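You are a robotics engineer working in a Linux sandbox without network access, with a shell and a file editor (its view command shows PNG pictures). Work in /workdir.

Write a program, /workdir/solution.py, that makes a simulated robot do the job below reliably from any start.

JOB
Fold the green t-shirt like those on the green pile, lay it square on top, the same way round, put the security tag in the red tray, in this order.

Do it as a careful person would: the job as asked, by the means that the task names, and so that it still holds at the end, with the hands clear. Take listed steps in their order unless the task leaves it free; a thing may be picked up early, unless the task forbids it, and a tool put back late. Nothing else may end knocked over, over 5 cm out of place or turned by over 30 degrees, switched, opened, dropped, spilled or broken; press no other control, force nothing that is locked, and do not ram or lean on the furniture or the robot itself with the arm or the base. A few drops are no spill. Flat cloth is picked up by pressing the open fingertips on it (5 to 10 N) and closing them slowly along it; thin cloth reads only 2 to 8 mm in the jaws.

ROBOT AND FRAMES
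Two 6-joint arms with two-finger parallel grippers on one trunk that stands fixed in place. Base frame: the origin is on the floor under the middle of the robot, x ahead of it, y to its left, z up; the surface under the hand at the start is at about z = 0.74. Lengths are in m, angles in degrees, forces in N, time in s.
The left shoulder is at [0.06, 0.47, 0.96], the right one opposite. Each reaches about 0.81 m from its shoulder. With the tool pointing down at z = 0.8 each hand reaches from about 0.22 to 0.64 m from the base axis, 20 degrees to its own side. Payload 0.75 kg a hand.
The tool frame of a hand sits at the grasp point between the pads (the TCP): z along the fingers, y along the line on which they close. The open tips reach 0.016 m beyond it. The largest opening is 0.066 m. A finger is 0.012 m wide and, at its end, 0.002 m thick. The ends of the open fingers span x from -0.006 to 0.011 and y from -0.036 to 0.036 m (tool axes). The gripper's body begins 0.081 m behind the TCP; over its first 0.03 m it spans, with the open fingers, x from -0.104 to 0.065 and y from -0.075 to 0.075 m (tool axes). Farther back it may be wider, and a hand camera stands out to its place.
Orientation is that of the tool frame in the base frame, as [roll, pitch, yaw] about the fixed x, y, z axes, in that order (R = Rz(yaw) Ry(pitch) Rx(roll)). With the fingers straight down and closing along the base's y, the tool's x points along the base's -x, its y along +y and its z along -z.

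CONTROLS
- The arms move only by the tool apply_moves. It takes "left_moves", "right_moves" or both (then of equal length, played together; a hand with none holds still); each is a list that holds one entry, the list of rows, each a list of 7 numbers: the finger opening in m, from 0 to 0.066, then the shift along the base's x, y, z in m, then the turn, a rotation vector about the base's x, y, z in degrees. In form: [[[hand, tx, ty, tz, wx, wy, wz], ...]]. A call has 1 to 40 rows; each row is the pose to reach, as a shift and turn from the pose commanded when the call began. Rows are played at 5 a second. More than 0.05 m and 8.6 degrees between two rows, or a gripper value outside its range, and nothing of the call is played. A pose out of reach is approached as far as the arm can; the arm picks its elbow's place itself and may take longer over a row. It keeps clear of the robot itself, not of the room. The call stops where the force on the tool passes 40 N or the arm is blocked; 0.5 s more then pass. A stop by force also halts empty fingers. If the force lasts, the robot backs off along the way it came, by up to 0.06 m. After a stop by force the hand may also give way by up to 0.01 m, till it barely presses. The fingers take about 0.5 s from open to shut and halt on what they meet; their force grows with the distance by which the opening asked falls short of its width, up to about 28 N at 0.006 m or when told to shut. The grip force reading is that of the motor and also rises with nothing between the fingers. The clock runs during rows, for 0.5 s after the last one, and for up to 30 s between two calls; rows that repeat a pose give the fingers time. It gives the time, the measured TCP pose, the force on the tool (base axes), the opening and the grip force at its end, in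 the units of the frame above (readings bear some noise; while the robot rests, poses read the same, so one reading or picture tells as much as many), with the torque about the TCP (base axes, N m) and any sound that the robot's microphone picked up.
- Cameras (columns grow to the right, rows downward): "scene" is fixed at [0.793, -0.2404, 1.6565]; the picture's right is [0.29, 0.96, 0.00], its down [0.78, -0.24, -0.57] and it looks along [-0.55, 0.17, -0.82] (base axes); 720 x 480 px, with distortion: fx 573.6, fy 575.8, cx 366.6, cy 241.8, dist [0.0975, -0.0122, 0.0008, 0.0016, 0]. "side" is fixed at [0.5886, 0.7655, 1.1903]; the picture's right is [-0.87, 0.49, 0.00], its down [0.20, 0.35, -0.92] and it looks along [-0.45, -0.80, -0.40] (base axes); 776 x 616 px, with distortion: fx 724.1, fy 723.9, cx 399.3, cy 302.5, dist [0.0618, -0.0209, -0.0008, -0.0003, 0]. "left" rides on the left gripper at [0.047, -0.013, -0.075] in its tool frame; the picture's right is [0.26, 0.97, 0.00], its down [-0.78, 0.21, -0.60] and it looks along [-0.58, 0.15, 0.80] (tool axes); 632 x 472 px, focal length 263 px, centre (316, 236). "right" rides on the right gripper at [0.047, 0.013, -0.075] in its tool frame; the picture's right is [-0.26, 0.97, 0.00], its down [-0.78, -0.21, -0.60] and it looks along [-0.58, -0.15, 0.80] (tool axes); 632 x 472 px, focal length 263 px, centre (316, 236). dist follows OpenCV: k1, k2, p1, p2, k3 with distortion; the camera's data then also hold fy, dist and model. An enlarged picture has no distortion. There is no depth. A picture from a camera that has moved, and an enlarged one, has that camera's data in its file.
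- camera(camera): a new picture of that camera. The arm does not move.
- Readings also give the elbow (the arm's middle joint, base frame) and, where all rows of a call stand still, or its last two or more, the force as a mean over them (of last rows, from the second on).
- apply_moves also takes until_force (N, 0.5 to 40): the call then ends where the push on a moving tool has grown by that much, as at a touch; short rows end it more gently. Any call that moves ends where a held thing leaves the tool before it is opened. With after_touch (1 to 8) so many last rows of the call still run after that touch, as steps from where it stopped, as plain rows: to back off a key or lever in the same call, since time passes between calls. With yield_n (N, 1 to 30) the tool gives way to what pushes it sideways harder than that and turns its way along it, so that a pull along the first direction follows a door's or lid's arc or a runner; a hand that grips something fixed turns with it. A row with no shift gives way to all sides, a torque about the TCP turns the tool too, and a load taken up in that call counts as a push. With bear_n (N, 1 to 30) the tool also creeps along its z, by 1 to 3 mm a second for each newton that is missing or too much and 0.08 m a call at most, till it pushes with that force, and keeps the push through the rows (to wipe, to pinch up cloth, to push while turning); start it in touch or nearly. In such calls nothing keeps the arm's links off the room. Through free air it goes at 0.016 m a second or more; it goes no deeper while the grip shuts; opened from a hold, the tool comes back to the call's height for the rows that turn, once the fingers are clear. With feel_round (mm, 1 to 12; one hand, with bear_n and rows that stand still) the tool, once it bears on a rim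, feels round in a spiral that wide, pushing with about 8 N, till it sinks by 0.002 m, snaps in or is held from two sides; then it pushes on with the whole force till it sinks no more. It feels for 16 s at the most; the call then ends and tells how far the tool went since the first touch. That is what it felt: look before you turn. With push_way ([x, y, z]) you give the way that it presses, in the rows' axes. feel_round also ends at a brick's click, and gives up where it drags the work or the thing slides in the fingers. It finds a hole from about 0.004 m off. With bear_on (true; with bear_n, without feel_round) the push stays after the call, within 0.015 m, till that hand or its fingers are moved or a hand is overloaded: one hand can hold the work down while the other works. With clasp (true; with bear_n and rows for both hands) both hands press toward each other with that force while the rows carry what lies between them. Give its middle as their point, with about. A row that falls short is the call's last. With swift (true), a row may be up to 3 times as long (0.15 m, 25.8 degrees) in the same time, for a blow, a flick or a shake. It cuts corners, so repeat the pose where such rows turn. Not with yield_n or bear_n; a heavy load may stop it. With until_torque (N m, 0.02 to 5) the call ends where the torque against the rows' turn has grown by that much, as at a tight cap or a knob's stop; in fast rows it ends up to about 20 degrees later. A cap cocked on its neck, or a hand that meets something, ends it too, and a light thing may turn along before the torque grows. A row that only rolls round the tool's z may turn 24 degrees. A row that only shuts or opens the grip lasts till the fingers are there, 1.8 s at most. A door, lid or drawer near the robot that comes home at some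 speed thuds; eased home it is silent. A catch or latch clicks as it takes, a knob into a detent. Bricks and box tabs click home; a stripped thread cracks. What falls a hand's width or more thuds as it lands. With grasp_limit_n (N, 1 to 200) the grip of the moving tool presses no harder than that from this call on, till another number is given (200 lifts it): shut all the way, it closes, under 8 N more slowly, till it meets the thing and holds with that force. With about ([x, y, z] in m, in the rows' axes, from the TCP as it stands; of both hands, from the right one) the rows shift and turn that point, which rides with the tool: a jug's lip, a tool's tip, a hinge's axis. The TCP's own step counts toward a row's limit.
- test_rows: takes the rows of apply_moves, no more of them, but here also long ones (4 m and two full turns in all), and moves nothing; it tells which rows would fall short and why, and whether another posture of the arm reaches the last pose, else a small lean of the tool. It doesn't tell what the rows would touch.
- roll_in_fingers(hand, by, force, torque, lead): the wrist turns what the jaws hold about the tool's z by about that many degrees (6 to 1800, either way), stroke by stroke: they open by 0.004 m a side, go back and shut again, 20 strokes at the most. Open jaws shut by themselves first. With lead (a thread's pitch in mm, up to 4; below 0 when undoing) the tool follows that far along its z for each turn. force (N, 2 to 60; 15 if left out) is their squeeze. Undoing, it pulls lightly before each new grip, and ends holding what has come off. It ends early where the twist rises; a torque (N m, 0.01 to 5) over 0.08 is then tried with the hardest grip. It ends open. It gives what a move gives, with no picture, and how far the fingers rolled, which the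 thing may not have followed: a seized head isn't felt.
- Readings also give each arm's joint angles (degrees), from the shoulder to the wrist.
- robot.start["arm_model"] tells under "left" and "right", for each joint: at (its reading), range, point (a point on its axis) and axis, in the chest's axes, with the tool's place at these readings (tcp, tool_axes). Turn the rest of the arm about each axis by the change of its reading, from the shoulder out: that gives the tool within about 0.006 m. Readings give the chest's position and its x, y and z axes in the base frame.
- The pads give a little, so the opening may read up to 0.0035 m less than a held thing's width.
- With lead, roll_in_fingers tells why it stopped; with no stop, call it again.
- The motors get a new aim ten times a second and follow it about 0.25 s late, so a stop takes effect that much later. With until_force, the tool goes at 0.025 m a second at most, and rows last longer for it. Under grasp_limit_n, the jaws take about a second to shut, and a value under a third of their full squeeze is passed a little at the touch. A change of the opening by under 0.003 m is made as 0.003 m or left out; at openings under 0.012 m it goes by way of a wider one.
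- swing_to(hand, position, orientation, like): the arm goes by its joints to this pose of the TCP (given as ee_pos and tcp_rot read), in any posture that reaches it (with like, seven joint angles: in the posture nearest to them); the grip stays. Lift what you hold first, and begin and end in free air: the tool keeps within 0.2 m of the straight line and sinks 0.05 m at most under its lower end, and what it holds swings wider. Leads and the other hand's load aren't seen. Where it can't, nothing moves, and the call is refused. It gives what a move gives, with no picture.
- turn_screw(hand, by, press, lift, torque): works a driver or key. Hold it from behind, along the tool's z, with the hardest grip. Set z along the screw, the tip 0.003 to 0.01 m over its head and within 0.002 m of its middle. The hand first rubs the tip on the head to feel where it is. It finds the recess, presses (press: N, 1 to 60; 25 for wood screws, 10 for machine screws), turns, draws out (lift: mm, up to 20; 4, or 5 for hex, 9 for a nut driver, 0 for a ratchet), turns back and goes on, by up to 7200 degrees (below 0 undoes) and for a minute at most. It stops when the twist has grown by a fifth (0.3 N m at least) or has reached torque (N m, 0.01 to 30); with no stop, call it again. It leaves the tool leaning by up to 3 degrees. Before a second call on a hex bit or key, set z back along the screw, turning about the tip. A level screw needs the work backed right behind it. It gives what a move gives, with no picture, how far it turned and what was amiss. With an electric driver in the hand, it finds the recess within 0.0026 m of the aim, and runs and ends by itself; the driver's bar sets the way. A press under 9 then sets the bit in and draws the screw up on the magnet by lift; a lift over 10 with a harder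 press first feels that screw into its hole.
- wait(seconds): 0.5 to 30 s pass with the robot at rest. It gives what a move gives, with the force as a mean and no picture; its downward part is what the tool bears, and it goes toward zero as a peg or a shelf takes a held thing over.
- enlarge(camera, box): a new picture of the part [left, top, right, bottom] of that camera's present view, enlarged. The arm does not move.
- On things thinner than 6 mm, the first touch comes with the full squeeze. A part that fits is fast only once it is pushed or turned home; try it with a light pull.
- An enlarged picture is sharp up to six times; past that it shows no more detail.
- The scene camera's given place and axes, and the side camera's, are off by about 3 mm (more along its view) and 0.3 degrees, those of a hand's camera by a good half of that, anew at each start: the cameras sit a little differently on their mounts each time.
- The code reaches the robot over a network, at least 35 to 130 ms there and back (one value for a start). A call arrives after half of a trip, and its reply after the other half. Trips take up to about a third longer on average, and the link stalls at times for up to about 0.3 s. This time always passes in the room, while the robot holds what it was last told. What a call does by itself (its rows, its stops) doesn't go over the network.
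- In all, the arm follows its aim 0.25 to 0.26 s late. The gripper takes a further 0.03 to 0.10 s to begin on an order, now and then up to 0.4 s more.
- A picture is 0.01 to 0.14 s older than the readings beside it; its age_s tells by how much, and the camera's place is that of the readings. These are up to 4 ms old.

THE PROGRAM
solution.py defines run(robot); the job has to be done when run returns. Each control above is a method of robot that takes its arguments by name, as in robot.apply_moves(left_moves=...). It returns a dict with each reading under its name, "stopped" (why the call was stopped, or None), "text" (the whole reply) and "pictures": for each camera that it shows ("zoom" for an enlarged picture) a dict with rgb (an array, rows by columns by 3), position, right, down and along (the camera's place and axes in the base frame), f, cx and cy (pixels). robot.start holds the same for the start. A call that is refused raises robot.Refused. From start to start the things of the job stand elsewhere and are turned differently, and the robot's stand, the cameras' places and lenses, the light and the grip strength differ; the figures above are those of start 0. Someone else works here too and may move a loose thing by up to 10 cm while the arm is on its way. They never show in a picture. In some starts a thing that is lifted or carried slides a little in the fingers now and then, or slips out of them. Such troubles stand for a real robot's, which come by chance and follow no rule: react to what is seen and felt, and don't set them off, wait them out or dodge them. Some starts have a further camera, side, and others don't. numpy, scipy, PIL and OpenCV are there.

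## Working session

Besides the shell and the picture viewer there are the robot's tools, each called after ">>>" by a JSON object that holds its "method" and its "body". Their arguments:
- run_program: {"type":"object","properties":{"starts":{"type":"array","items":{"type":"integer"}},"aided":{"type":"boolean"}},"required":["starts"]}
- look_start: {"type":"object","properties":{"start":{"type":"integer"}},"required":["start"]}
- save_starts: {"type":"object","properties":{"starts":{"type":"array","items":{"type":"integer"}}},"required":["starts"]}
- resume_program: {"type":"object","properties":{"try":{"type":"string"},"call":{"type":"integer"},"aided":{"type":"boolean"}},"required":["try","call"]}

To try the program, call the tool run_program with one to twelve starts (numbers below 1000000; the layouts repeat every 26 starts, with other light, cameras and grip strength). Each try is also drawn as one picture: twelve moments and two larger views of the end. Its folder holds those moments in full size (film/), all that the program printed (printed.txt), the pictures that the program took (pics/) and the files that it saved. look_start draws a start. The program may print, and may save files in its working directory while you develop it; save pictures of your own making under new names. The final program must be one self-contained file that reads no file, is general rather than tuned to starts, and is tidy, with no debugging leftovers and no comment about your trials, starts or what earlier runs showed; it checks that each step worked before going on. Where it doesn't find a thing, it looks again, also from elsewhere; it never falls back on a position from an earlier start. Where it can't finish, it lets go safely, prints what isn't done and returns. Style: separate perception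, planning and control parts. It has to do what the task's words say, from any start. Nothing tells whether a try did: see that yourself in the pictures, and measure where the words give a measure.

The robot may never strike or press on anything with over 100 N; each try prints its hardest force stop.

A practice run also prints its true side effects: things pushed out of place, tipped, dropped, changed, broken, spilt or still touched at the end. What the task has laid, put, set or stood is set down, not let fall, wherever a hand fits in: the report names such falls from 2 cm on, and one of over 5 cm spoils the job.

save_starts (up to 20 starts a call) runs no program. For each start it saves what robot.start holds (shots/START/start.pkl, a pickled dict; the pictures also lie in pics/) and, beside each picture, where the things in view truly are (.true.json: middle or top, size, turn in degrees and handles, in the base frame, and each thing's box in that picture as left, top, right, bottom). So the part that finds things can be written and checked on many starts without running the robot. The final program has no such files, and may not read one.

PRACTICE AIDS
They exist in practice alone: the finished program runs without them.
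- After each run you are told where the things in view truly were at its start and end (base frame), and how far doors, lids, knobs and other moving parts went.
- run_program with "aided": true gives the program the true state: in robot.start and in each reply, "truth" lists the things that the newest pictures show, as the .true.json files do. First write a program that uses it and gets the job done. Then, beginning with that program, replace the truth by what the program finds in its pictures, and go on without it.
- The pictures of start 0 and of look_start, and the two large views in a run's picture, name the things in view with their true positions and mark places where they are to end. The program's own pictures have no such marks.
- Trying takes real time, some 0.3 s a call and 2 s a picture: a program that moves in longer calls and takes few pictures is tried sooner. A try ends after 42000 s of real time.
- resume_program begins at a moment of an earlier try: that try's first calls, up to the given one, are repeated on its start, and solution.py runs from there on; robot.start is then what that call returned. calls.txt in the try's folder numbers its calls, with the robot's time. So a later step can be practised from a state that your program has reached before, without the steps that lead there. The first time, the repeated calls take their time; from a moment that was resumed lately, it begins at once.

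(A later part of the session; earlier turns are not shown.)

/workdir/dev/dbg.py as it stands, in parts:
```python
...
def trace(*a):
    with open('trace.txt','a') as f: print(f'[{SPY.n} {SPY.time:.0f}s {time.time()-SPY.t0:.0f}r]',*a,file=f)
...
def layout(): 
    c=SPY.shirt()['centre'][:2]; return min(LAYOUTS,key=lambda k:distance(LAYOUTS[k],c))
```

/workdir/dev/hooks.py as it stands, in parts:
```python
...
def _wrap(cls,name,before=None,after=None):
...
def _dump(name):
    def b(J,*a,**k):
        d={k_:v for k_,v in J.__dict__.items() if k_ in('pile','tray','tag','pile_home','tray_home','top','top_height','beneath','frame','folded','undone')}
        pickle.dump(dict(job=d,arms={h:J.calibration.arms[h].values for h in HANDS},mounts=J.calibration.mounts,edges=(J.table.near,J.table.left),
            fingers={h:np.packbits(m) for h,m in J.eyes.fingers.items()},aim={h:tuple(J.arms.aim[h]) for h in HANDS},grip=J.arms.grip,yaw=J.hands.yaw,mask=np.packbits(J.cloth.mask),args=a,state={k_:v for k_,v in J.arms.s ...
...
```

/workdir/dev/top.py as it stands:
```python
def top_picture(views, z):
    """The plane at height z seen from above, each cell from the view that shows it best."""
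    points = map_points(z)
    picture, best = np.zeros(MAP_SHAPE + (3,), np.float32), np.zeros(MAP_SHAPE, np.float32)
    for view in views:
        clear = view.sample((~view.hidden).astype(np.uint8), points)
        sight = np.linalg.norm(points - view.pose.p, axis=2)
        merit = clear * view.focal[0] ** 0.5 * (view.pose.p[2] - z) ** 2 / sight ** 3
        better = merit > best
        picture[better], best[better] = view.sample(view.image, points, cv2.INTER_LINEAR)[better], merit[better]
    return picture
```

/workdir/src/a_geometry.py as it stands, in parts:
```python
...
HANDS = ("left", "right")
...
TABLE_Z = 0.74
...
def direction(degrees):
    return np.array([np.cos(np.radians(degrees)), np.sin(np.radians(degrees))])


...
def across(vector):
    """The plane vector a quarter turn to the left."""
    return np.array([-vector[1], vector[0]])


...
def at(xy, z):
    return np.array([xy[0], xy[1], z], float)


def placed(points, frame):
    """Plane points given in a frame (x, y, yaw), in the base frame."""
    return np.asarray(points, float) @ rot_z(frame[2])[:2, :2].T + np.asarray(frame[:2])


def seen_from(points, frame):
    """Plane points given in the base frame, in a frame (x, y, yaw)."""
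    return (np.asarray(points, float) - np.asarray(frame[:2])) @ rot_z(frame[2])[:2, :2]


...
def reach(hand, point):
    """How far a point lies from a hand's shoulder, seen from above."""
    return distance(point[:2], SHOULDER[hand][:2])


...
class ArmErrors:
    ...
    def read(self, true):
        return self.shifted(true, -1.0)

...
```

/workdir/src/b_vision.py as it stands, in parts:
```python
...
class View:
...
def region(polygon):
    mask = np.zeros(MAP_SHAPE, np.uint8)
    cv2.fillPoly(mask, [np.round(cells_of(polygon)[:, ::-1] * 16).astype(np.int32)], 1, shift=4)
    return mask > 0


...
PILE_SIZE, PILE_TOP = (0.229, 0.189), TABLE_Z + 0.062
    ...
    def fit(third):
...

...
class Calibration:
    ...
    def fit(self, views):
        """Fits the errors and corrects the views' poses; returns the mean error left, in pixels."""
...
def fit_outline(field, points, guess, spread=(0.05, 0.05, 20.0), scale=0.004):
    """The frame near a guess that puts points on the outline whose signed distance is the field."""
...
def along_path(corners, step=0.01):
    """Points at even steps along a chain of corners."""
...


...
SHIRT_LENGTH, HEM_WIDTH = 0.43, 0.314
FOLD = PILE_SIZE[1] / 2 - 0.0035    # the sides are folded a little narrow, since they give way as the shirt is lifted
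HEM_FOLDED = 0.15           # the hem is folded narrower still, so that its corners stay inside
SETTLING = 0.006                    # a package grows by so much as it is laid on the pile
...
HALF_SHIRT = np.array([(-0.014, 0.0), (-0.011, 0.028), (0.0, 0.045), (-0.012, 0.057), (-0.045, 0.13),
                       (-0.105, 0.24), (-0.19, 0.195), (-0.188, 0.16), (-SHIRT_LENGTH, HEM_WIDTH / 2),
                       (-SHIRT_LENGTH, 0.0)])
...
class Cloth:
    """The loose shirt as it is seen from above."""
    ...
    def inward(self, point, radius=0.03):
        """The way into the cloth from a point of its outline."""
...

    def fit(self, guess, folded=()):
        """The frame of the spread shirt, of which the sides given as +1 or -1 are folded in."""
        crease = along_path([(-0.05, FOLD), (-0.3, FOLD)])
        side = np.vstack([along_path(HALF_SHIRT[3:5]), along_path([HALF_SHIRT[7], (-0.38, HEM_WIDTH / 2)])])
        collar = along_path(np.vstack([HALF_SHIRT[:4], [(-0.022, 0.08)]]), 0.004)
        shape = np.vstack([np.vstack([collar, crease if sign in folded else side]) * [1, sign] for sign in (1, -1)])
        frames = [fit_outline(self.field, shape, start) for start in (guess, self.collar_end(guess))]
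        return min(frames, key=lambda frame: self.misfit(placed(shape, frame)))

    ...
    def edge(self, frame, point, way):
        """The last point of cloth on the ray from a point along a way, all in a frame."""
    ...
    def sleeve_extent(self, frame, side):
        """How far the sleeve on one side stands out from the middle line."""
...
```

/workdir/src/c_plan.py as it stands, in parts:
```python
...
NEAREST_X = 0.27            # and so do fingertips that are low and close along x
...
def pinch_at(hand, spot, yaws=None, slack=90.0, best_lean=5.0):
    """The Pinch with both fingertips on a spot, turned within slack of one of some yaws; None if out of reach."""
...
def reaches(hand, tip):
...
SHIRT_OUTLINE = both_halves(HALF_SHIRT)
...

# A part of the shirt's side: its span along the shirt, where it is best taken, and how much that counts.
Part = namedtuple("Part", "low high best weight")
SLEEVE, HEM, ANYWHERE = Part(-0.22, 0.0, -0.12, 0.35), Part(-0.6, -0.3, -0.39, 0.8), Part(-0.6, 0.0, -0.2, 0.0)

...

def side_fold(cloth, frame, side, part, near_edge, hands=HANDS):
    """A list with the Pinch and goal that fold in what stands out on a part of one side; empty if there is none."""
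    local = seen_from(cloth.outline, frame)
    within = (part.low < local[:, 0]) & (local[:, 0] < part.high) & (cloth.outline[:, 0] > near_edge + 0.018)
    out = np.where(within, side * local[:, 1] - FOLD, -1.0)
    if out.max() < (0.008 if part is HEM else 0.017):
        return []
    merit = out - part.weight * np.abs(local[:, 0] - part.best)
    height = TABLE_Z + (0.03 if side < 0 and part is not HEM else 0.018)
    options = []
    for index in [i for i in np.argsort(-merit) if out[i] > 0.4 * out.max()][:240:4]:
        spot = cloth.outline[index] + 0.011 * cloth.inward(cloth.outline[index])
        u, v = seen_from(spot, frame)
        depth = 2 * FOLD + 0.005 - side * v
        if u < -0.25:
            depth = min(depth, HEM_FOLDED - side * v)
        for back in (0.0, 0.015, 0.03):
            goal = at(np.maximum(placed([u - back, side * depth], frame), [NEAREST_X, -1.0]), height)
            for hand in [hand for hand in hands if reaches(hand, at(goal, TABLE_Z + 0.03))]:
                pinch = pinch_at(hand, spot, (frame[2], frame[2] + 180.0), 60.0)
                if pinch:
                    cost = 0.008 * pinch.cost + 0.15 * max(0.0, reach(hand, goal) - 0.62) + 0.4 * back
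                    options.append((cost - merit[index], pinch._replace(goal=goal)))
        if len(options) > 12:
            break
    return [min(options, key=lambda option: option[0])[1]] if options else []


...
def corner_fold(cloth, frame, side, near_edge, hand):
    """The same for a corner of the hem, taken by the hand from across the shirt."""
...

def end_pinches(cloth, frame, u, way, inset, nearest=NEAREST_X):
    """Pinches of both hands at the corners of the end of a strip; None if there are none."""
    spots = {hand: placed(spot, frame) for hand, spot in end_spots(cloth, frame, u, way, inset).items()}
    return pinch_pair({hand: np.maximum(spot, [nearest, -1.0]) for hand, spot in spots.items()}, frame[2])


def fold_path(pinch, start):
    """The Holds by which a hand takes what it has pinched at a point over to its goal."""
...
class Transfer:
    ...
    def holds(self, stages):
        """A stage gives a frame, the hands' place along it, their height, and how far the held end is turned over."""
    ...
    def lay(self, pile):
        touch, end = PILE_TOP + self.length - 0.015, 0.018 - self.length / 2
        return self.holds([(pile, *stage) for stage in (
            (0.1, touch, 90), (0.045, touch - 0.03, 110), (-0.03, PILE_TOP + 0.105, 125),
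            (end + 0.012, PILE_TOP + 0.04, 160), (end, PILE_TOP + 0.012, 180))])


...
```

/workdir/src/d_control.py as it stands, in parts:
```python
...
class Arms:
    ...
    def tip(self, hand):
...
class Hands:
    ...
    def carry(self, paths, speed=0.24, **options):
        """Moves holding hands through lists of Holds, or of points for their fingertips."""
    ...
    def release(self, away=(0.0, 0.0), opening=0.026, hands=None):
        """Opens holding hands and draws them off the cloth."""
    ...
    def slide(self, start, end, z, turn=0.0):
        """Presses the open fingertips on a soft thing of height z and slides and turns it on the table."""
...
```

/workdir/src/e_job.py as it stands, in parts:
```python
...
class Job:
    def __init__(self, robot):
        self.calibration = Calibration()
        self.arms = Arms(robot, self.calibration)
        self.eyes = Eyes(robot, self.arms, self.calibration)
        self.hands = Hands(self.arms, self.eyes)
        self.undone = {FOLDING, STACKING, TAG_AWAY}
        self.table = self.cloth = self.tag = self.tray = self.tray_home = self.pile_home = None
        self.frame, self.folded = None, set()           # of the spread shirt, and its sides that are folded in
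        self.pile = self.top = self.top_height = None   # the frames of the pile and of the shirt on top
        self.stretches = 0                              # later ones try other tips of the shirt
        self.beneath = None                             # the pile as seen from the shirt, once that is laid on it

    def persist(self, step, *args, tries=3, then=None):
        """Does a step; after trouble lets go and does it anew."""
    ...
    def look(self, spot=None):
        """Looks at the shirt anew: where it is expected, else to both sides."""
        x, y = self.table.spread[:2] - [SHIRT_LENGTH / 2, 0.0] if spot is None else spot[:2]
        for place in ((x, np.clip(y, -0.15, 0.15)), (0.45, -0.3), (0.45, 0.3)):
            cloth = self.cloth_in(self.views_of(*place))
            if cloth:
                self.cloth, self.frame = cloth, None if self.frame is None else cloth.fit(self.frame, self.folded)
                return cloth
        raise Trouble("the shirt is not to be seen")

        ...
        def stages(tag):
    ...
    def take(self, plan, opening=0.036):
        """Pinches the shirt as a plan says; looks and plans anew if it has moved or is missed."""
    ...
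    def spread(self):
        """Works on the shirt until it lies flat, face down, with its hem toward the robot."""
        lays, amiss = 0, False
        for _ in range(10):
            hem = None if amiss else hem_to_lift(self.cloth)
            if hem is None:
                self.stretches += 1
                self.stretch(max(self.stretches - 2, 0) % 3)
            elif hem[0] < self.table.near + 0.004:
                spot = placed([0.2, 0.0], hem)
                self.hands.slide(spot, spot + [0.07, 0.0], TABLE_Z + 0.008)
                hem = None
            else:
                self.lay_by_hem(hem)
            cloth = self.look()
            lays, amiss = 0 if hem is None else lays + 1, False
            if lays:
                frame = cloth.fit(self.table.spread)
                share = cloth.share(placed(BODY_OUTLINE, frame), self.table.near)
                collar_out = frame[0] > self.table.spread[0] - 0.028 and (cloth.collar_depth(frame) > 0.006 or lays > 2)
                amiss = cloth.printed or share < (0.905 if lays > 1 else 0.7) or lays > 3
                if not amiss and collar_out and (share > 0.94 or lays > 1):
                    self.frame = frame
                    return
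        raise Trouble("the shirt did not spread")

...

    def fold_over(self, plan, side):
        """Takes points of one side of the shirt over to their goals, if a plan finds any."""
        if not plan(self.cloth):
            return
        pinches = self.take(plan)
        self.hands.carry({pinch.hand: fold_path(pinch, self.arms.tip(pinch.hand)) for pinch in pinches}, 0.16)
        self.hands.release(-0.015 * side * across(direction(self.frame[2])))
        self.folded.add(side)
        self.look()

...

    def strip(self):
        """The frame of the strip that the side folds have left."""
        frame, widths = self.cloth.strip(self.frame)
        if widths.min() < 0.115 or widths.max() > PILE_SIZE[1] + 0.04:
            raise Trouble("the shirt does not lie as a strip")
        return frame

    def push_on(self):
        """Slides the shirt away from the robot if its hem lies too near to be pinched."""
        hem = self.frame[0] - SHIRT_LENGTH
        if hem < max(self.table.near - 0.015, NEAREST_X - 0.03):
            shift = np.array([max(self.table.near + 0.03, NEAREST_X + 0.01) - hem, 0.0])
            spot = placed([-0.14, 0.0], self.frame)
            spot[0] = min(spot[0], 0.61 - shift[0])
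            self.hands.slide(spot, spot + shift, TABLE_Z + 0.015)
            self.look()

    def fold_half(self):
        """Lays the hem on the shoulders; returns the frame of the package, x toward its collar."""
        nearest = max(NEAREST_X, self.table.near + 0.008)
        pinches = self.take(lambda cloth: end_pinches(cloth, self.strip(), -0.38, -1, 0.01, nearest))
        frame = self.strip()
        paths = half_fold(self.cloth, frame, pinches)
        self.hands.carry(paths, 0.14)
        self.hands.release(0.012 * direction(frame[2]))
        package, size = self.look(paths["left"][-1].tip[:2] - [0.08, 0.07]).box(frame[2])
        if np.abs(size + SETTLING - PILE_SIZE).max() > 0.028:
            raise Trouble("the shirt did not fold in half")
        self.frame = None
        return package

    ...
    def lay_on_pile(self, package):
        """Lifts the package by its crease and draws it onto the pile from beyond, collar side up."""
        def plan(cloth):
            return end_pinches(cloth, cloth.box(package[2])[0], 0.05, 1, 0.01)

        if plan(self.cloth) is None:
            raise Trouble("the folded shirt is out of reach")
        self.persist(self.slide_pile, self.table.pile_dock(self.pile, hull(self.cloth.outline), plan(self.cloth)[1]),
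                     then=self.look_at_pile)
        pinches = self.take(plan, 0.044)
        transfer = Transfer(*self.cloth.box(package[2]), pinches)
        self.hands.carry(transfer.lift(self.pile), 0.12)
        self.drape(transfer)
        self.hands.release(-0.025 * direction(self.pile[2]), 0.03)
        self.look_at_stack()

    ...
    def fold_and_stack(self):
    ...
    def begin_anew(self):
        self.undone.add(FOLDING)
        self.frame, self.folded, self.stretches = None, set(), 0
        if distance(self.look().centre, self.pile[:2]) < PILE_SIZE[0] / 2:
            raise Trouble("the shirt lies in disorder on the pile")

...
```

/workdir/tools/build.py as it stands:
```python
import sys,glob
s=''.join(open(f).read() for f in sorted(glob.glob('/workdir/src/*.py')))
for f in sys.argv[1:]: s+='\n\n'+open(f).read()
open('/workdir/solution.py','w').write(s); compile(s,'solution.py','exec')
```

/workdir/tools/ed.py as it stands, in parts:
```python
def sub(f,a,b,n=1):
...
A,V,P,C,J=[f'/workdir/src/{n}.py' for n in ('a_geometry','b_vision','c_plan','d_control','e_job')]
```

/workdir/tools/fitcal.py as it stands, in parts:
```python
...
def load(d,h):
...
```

View /workdir/view/a.png

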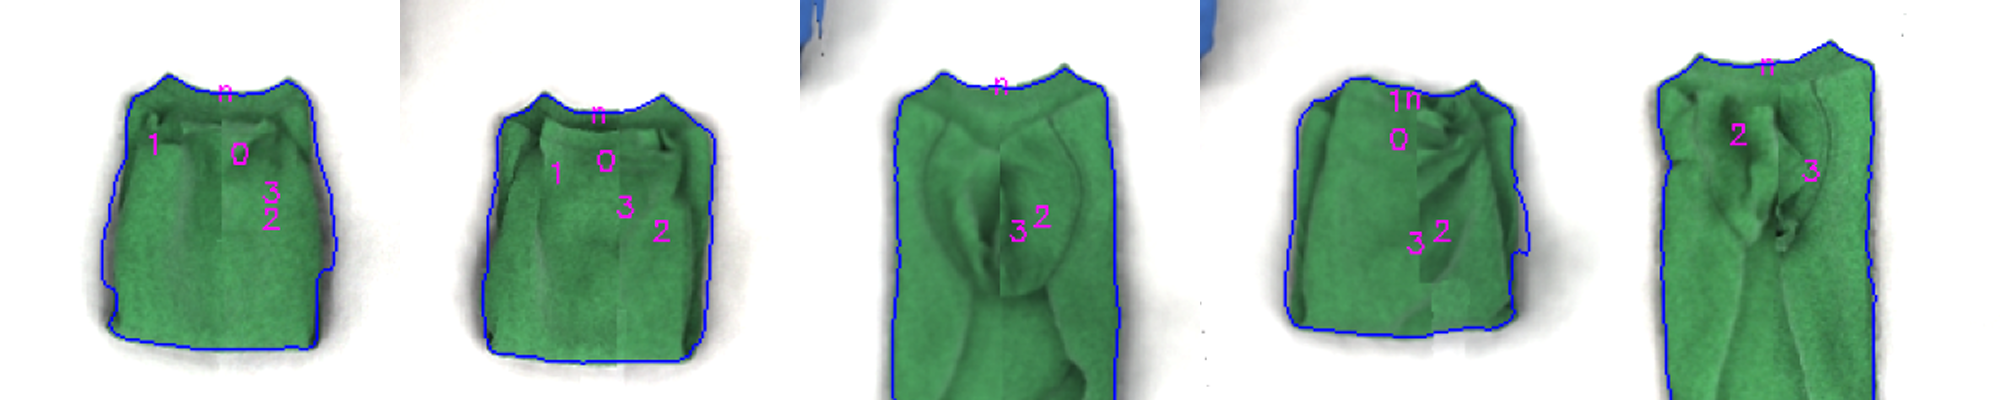

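```bash
cd /workdir && for d in runs/026_start157 runs/026_start175 runs/031_start264 runs/030_start239; do grep -h 'STOP.*force' $d/trace.txt | cut -c40-260; grep -m2 'found tray' $d/trace.txt | tail -1; done; sed -n '/^ *176/,/^ *178/p' runs/031_start264/calls.txt | cut -c1-600; grep -B8 'STOP.*force' runs/030_start239/trace.txt | grep -v own | cut -c1-200 | tail -4; grep -h 'pinch left' runs/031_start{268,280,284}/trace.txt | grep -E '\] -(8|9)[0-9] (25|30|35|40)' | cut -c1-150
```

```text
ed in row 4 (left hand): the force on the tool passed its limit at 40 N (the readings are from after the stop); the commanded pose is now the measured one
[50 70s 147r] found tray [ 0.336  0.391 -0.153]
ed in row 4 (left hand): the force on the tool passed its limit at 44 N (the readings are from after the stop); the commanded pose is now the measured one
[50 72s 143r] found tray [0.338 0.392 0.437]
ed in row 5 (left hand): the force on the tool passed its limit at 40 N (the readings are from after the stop); the commanded pose is now the measured one
[52 76s 146r] found tray [ 0.328  0.319 -0.384]
ed in row 1 (right hand): the force on the tool passed its limit at 56 N (the readings are from after the stop); the commanded pose is now the measured one
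[50 73s 140r] found tray [0.334 0.394 0.659]
176 275.4 s apply_moves
177 278.1 s apply_moves
178 279.9 s apply_moves
[155 235s 1737r] strip [ 0.675  0.004 -0.126] [0.161 0.154 0.15  0.148 0.143 0.139 0.136 0.125 0.117]
[158 239s 1740r] pinch left [0.27 0.06 0.74] -90 30 right [ 0.27  -0.047  0.74 ] 90 30
[161 249s 1841r] missed l[0.269 0.058 0.747] w0.0/18 Fz2.5 r[ 0.271 -0.047  0.747] w2.4/9 Fz21.3 
[162 250s 1855r] STOP apply_moves stopped in row 1 (right hand): the force on the tool passed its limit at 56 N (the readings are from after the stop); the commanded pose is now the measured one
[188 303s 1813r] pinch left [0.299 0.09  0.74 ] -89 30 right [ 0.293 -0.017  0.74 ] 91 30
[201 324s 1928r] pinch left [0.299 0.088 0.74 ] -88 30 right [ 0.304 -0.022  0.74 ] 92 30
[190 294s 1624r] pinch left [0.29  0.076 0.74 ] -96 30 right [ 0.285 -0.032  0.74 ] 84 30
[171 266s 1626r] pinch left [0.286 0.082 0.74 ] -91 30 right [ 0.272 -0.03   0.74 ] 89 30
```

```bash
cd /workdir && mkdir -p old/src031 && cp src/*.py dev/force.py old/src031/ && python3 - <<'E'
exec(open('/workdir/tools/ed.py').read())
print(open('/workdir/tools/ed.py').read())
s=open(P).read()
i=s.index('def side_fold('); j=s.index('def end_pinches(')
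s=s[:i]+'''def corner_fold(cloth, frame, side, near_edge):
    """A list with the Pinch and goal that fold in the hem's corner on one side; empty if it does not stand out."""
    def side_spot(u):
        return cloth.edge(frame, (u, 0.0), (0.0, side)) - [0.0, 0.011 * side]

    hem = cloth.edge(frame, side_spot(-0.33) - [0.0, 0.015 * side], (-1.0, 0.0))
    u, v = side_spot(hem[0] + max(0.02, max(near_edge + 0.018, NEAREST_X) - placed(hem, frame)[0]))
    if u > -0.35 or side * v < FOLD + 0.01:
        return []
    return [taken_to(pinch_at(HANDS[::side][0], placed([u, v], frame), [frame[2]], 40.0),
                     placed([u + FORWARD, side * HEM_FOLDED - v], frame), 0.018)]


FORWARD = 0.025


def side_fold(cloth, frame, side, near_edge, part):
    """The same for what stands out on a Part of one side."""
    local = seen_from(cloth.outline, frame)
    within = (part.low < local[:, 0]) & (cloth.outline[:, 0] > near_edge + 0.018)
    out = np.where(within, side * local[:, 1] - FOLD, -1.0)
    if out.max() < 0.017:
        return []
    merit = out - part.weight * np.abs(local[:, 0] - part.best)
    options = []
    for index in [i for i in np.argsort(-merit) if out[i] > 0.4 * out.max()][:240:4]:
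        spot = cloth.outline[index] + 0.011 * cloth.inward(cloth.outline[index])
        u, v = seen_from(spot, frame)
        for back, hand in product((0.0, 0.015, 0.03), HANDS):
            goal = np.maximum(placed([u - back, side * (2 * FOLD + 0.005) - v], frame), [NEAREST_X, -1.0])
            pinch = reaches(hand, at(goal, TABLE_Z + 0.03)) and pinch_at(hand, spot, (frame[2], frame[2] + 180.0), 60.0)
            if pinch:
                cost = 0.008 * pinch.cost + 0.15 * max(0.0, reach(hand, goal) - 0.62) + 0.4 * back
                options.append((cost - merit[index], taken_to(pinch, goal, 0.03 if side < 0 else 0.018)))
        if len(options) > 12:
            break
    return [min(options, key=lambda option: option[0])[1]] if options else []


def sleeve_tuck(frame, side, extent):
    """The same for the end of a sleeve that lay turned in, stood out only so far, and points outward after the fold."""
    end = min(2 * FOLD + HALF_SHIRT[:, 1].max() - 2 * extent, FOLD)
    if end < FOLD - 0.035 or extent < HEM_WIDTH / 2 - 0.02:
        return []
    pinch = pinch_at(HANDS[::side][0], placed([-0.115, side * (end - 0.018)], frame), [frame[2]], 60.0)
    return [taken_to(pinch, placed([-0.12, side * 0.025], frame), 0.03)] if pinch else []


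def taken_to(pinch, goal, height):
    return pinch and pinch._replace(goal=at(goal, TABLE_Z + height))


'''+s[j:]
s=s.replace('''# A part of the shirt's side: its span along the shirt, where it is best taken, and how much that counts.
Part = namedtuple("Part", "low high best weight")
SLEEVE, HEM, ANYWHERE = Part(-0.22, 0.0, -0.12, 0.35), Part(-0.6, -0.3, -0.39, 0.8), Part(-0.6, 0.0, -0.2, 0.0)''','''# A part of the shirt's side: how far it goes from the collar, where it is best taken, and how much that counts.
Part = namedtuple("Part", "low best weight")
SLEEVE, ANYWHERE = Part(-0.22, -0.12, 0.35), Part(-0.6, -0.2, 0.0)''')
open(P,'w').write(s)
s=open(J).read()
i=s.index('    def fold_over('); j=s.index('    def strip(')
s=s[:i]+'''    def fold_over(self, plan, side, stage):
        """Takes a point of one side of the shirt over to its goal, if a plan finds one; the side is then at a stage."""
        if not plan(self.cloth):
            return
        pinch, = self.take(plan)
        self.hands.carry({pinch.hand: fold_path(pinch, self.arms.tip(pinch.hand))}, 0.16)
        self.hands.release(-0.012 * side * across(direction(self.frame[2])))
        self.stages[side] = stage
        self.look()

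    def fold_corner(self, side):
        self.fold_over(lambda cloth: corner_fold(cloth, self.frame, side, self.table.near), side, "corner in")

    def fold_in(self, side, part):
        self.fold_over(lambda cloth: side_fold(cloth, self.frame, side, self.table.near, part), side, "all in")

    def fold_sleeve(self, side, extent):
        self.fold_in(side, SLEEVE)
        self.fold_over(lambda cloth: sleeve_tuck(self.frame, side, extent), side, "all in")

    def fold_sides(self):
        """Folds in the hem's corners, the sleeves and what still stands out; a strip as wide as the pile is left."""
        self.persist(self.push_on, max(self.table.near - 0.01, NEAREST_X - 0.025), then=self.look)
        extents = {side: self.cloth.sleeve_extent(self.frame, side) for side in (1, -1)}
        for side in (1, -1):
            self.persist(self.fold_corner, side, then=self.look)
        for side in (1, -1):
            self.persist(self.fold_sleeve, side, extents[side], then=self.look)
        for side in (1, -1):
            self.persist(self.fold_in, side, ANYWHERE, then=self.look)
        self.persist(self.push_on, max(self.table.near - 0.01, NEAREST_X + 0.003), then=self.look)

'''+s[j:]
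i=s.index('    def push_on('); j=s.index('    def fold_half(')
s=s[:i]+'''    def push_on(self, nearest):
        """Slides the shirt away from the robot if its hem lies nearer than it can be pinched."""
        short = nearest - (self.frame[0] - SHIRT_LENGTH)
        if short > 0.0:
            shift = np.array([short + 0.03, 0.0])
            spot = placed([-0.14, 0.0], self.frame)
            spot[0] = min(spot[0], 0.61 - shift[0])
            self.hands.slide(spot, spot + shift, TABLE_Z + (0.015 if self.stages else 0.008))
            self.frame = self.frame + np.r_[shift, 0.0]
            self.look()

'''+s[j:]
s=s.replace("self.frame, self.folded = None, set()           # of the spread shirt, and its sides that are folded in","self.frame, self.stages = None, {}              # of the spread shirt, and how far its sides are folded")
s=s.replace("cloth.fit(self.frame, self.folded)","cloth.fit(self.frame, self.stages)").replace("self.frame, self.folded, self.stretches = None, set(), 0","self.frame, self.stages, self.stretches = None, {}, 0").replace("frame = cloth.fit(self.table.spread)","frame = cloth.fit(self.table.spread, {})")
s=s.replace("self.hands.release(-0.025 * direction(self.pile[2]), 0.03)","self.hands.release(-0.014 * direction(self.pile[2]), 0.03)")
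open(J,'w').write(s)
s=open(V).read()
i=s.index('    def fit(self, guess, folded=()):'); j=s.index('        frames = [fit_outline(self.field, shape, start)')
s=s[:i]+'''    def fit(self, guess, stages):
        """The frame of the spread shirt; stages tells for its sides, +1 and -1, how far they are folded."""
        shoulder = along_path(HALF_SHIRT[3:5])
        sides = {None: [shoulder, along_path([HALF_SHIRT[7], (-0.38, HEM_WIDTH / 2)])],
                 "corner in": [shoulder, along_path([(-0.22, 0.145), (-0.38, 0.095)])],
                 "all in": [along_path([(-0.05, FOLD), (-0.3, FOLD)])]}
        collar = along_path(np.vstack([HALF_SHIRT[:4], [(-0.022, 0.08)]]), 0.004)
        shape = np.vstack([np.vstack([collar, *sides[stages.get(side)]]) * [1, side] for side in (1, -1)])
'''+s[j:]
s=s.replace("HEM_FOLDED = 0.15           # the hem is folded narrower still, so that its corners stay inside","HEM_FOLDED = 0.178                  # at the hem they are folded so that the corners nearly meet")
open(V,'w').write(s)
sub(P,"""        touch, end = PILE_TOP + self.length - 0.015, 0.018 - self.length / 2
        return self.holds([(pile, *stage) for stage in (
            (0.1, touch, 90), (0.045, touch - 0.03, 110), (-0.03, PILE_TOP + 0.105, 125),
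            (end + 0.012, PILE_TOP + 0.04, 160), (end, PILE_TOP + 0.012, 180))])""","""        touch, end = PILE_TOP + self.length - 0.02, 0.018 - self.length / 2
        return self.holds([(pile, *stage) for stage in (
            (0.14, touch, 90), (0.105, touch - 0.03, 95), (0.04, touch - 0.04, 110), (-0.03, PILE_TOP + 0.105, 125),
            (end + 0.012, PILE_TOP + 0.04, 160), (end, PILE_TOP + 0.012, 180))])""")
E
grep -n "folded\b" src/*.py | cut -c1-140
cat > dev/force.py <<'E'
def _variant(s,r,*a):
    global HEM_FOLDED,FORWARD
    v='F' if layout() in (0,2,6,9,12,14) else 'S'; trace('variant',v)
    HEM_FOLDED,FORWARD={'F':(0.178,0.025),'S':(0.172,0.005)}[v]
_wrap(Job,'__init__',after=_variant)
def _do(J):
    J.persist(J.survey,tries=2); J.fold_and_stack()
Job.do=_do
E
python3 tools/build.py dev/top.py dev/dbg.py dev/hooks.py dev/force.py
python3 - <<'E'
exec(open('/workdir/tools/lib.py').read())
for x in (0.72,0.75,0.765,0.78):
  for y in (0.015,-0.03):
    f=np.array([x,y,0.]); c=Cloth(region(placed(SHIRT_OUTLINE,f)),False)
    print(x,y,[[(p.hand,p.spot[:2].round(3).tolist(),p.goal[:2].round(3).tolist(),p.lean) for p in side_fold(c,f,s,0.32,SLEEVE)] for s in (1,-1)],[len(sleeve_tuck(f,s,0.17)) for s in (1,-1)])
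E
python3 - <<'E'
import pickle
L=pickle.load(open('/workdir/tools/layouts.pkl','rb')); print(L[12][:2],L[15][:2])
E
```

```text
def sub(f,a,b,n=1):
    s=open(f).read(); assert s.count(a)>=1,(f,a[:60]); open(f,'w').write(s.replace(a,b) if n==0 else s.replace(a,b,n))
def cut(f,a,b,new):
    s=open(f).read(); i=s.index(a); j=s.index(b,i) if b else len(s); open(f,'w').write(s[:i]+new+s[j:])
A,V,P,C,J=[f'/workdir/src/{n}.py' for n in ('a_geometry','b_vision','c_plan','d_control','e_job')]

src/b_vision.py:184:STACK_TOP = PILE_TOP + 0.032        # with the folded shirt on it
src/b_vision.py:185:PRINT_BACK = 0.045          # the orange print lies this far behind the middle of a folded shirt
src/b_vision.py:419:    """The frame and the height of the folded shirt whose print is seen near a frame; None if there is none."""
src/b_vision.py:445:FOLD = PILE_SIZE[1] / 2 - 0.0035    # the sides are folded a little narrow, since they give way as the shirt is lifted
src/b_vision.py:446:HEM_FOLDED = 0.178                  # at the hem they are folded so that the corners nearly meet
src/b_vision.py:516:        """The frame of the spread shirt; stages tells for its sides, +1 and -1, how far they are folded."""
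src/b_vision.py:554:        """The frame on the middle line of the shirt with its sides folded in, and its widths along it."""
src/c_plan.py:295:        """The nearest place for the pile at which both hands can lay the folded shirt on it.
src/c_plan.py:358:# Planning: how the shirt is folded
src/e_job.py:20:        self.frame, self.stages = None, {}              # of the spread shirt, and how far its sides are folded
src/e_job.py:416:            raise Trouble("the folded shirt is out of reach")
0.72 0.015 [[('left', [0.605, 0.239], [0.605, -0.022], np.float64(5.0))], [('right', [0.6, -0.204], [0.6, 0.047], np.float64(5.0))]] [1, 1]
0.72 -0.03 [[('left', [0.6, 0.19], [0.585, -0.063], np.float64(5.0))], [('right', [0.613, -0.259], [0.613, 0.012], np.float64(5.0))]] [1, 1]
0.75 0.015 [[('left', [0.635, 0.239], [0.62, -0.022], np.float64(10.0))], [('right', [0.63, -0.204], [0.6, 0.047], np.float64(15.0))]] [1, 1]
0.75 -0.03 [[('left', [0.613, 0.18], [0.583, -0.053], np.float64(10.0))], [('right', [0.635, -0.253], [0.635, 0.006], np.float64(10.0))]] [0, 1]
0.765 0.015 [[('left', [0.647, 0.237], [0.617, -0.02], np.float64(15.0))], [('right', [0.627, -0.194], [0.597, 0.037], np.float64(15.0))]] [1, 0]
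0.765 -0.03 [[('left', [0.623, 0.178], [0.593, -0.051], np.float64(15.0))], [('right', [0.649, -0.253], [0.634, 0.006], np.float64(15.0))]] [0, 1]
0.78 0.015 [[('left', [0.647, 0.228], [0.632, -0.011], np.float64(15.0))], [('right', [0.633, -0.19], [0.603, 0.033], np.float64(15.0))]] [1, 0]
0.78 -0.03 [[('left', [0.619, 0.168], [0.604, -0.041], np.float64(15.0))], [('right', [0.665, -0.253], [0.635, 0.006], np.float64(15.0))]] [0, 1]
[0.318, 0.692] [0.318, 0.44]
```

```bash
cd /workdir && sed -i "s/'frame','folded'/'frame','stages'/" dev/hooks.py && python3 tools/build.py dev/top.py dev/dbg.py dev/hooks.py dev/force.py; for s in 0 12; do timeout 500 python3 tools/mock.py $s 2>&1 | tail -4 | cut -c1-220; grep variant /tmp/mock/$s/trace.txt; awk '/== side/{f=1} /== half/{exit} f' /tmp/mock/$s/trace.txt | grep -E 'pinch |slide' | cut -c1-200; done
```

```text
Not done: lay it square on the pile; put the pile back; put the tag in the tray; put the tray back
ok 267.8000000000001
[0 0s 0r] variant F
[84 108s 16r] pinch left [0.289 0.162 0.74 ] -0 5
[97 124s 16r] pinch right [ 0.289 -0.131  0.74 ] -0 5
[110 141s 16r] pinch right [ 0.593 -0.213  0.74 ] 3 5
[121 156s 17r] slide [0.563 0.017] [0.593 0.017] 0.755
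reach half right [ 0.56 -0.18  1.13] [(3, -3)]
Not done: lay it square on the pile; put the pile back; put the tag in the tray
ok 268.8000000000002
[0 0s 0r] variant F
[80 110s 14r] slide [0.539 0.015] [0.61  0.015] 0.748
[92 128s 14r] pinch left [0.34  0.132 0.74 ] 0 5
[105 144s 15r] pinch right [ 0.34  -0.131  0.74 ] 0 5
```

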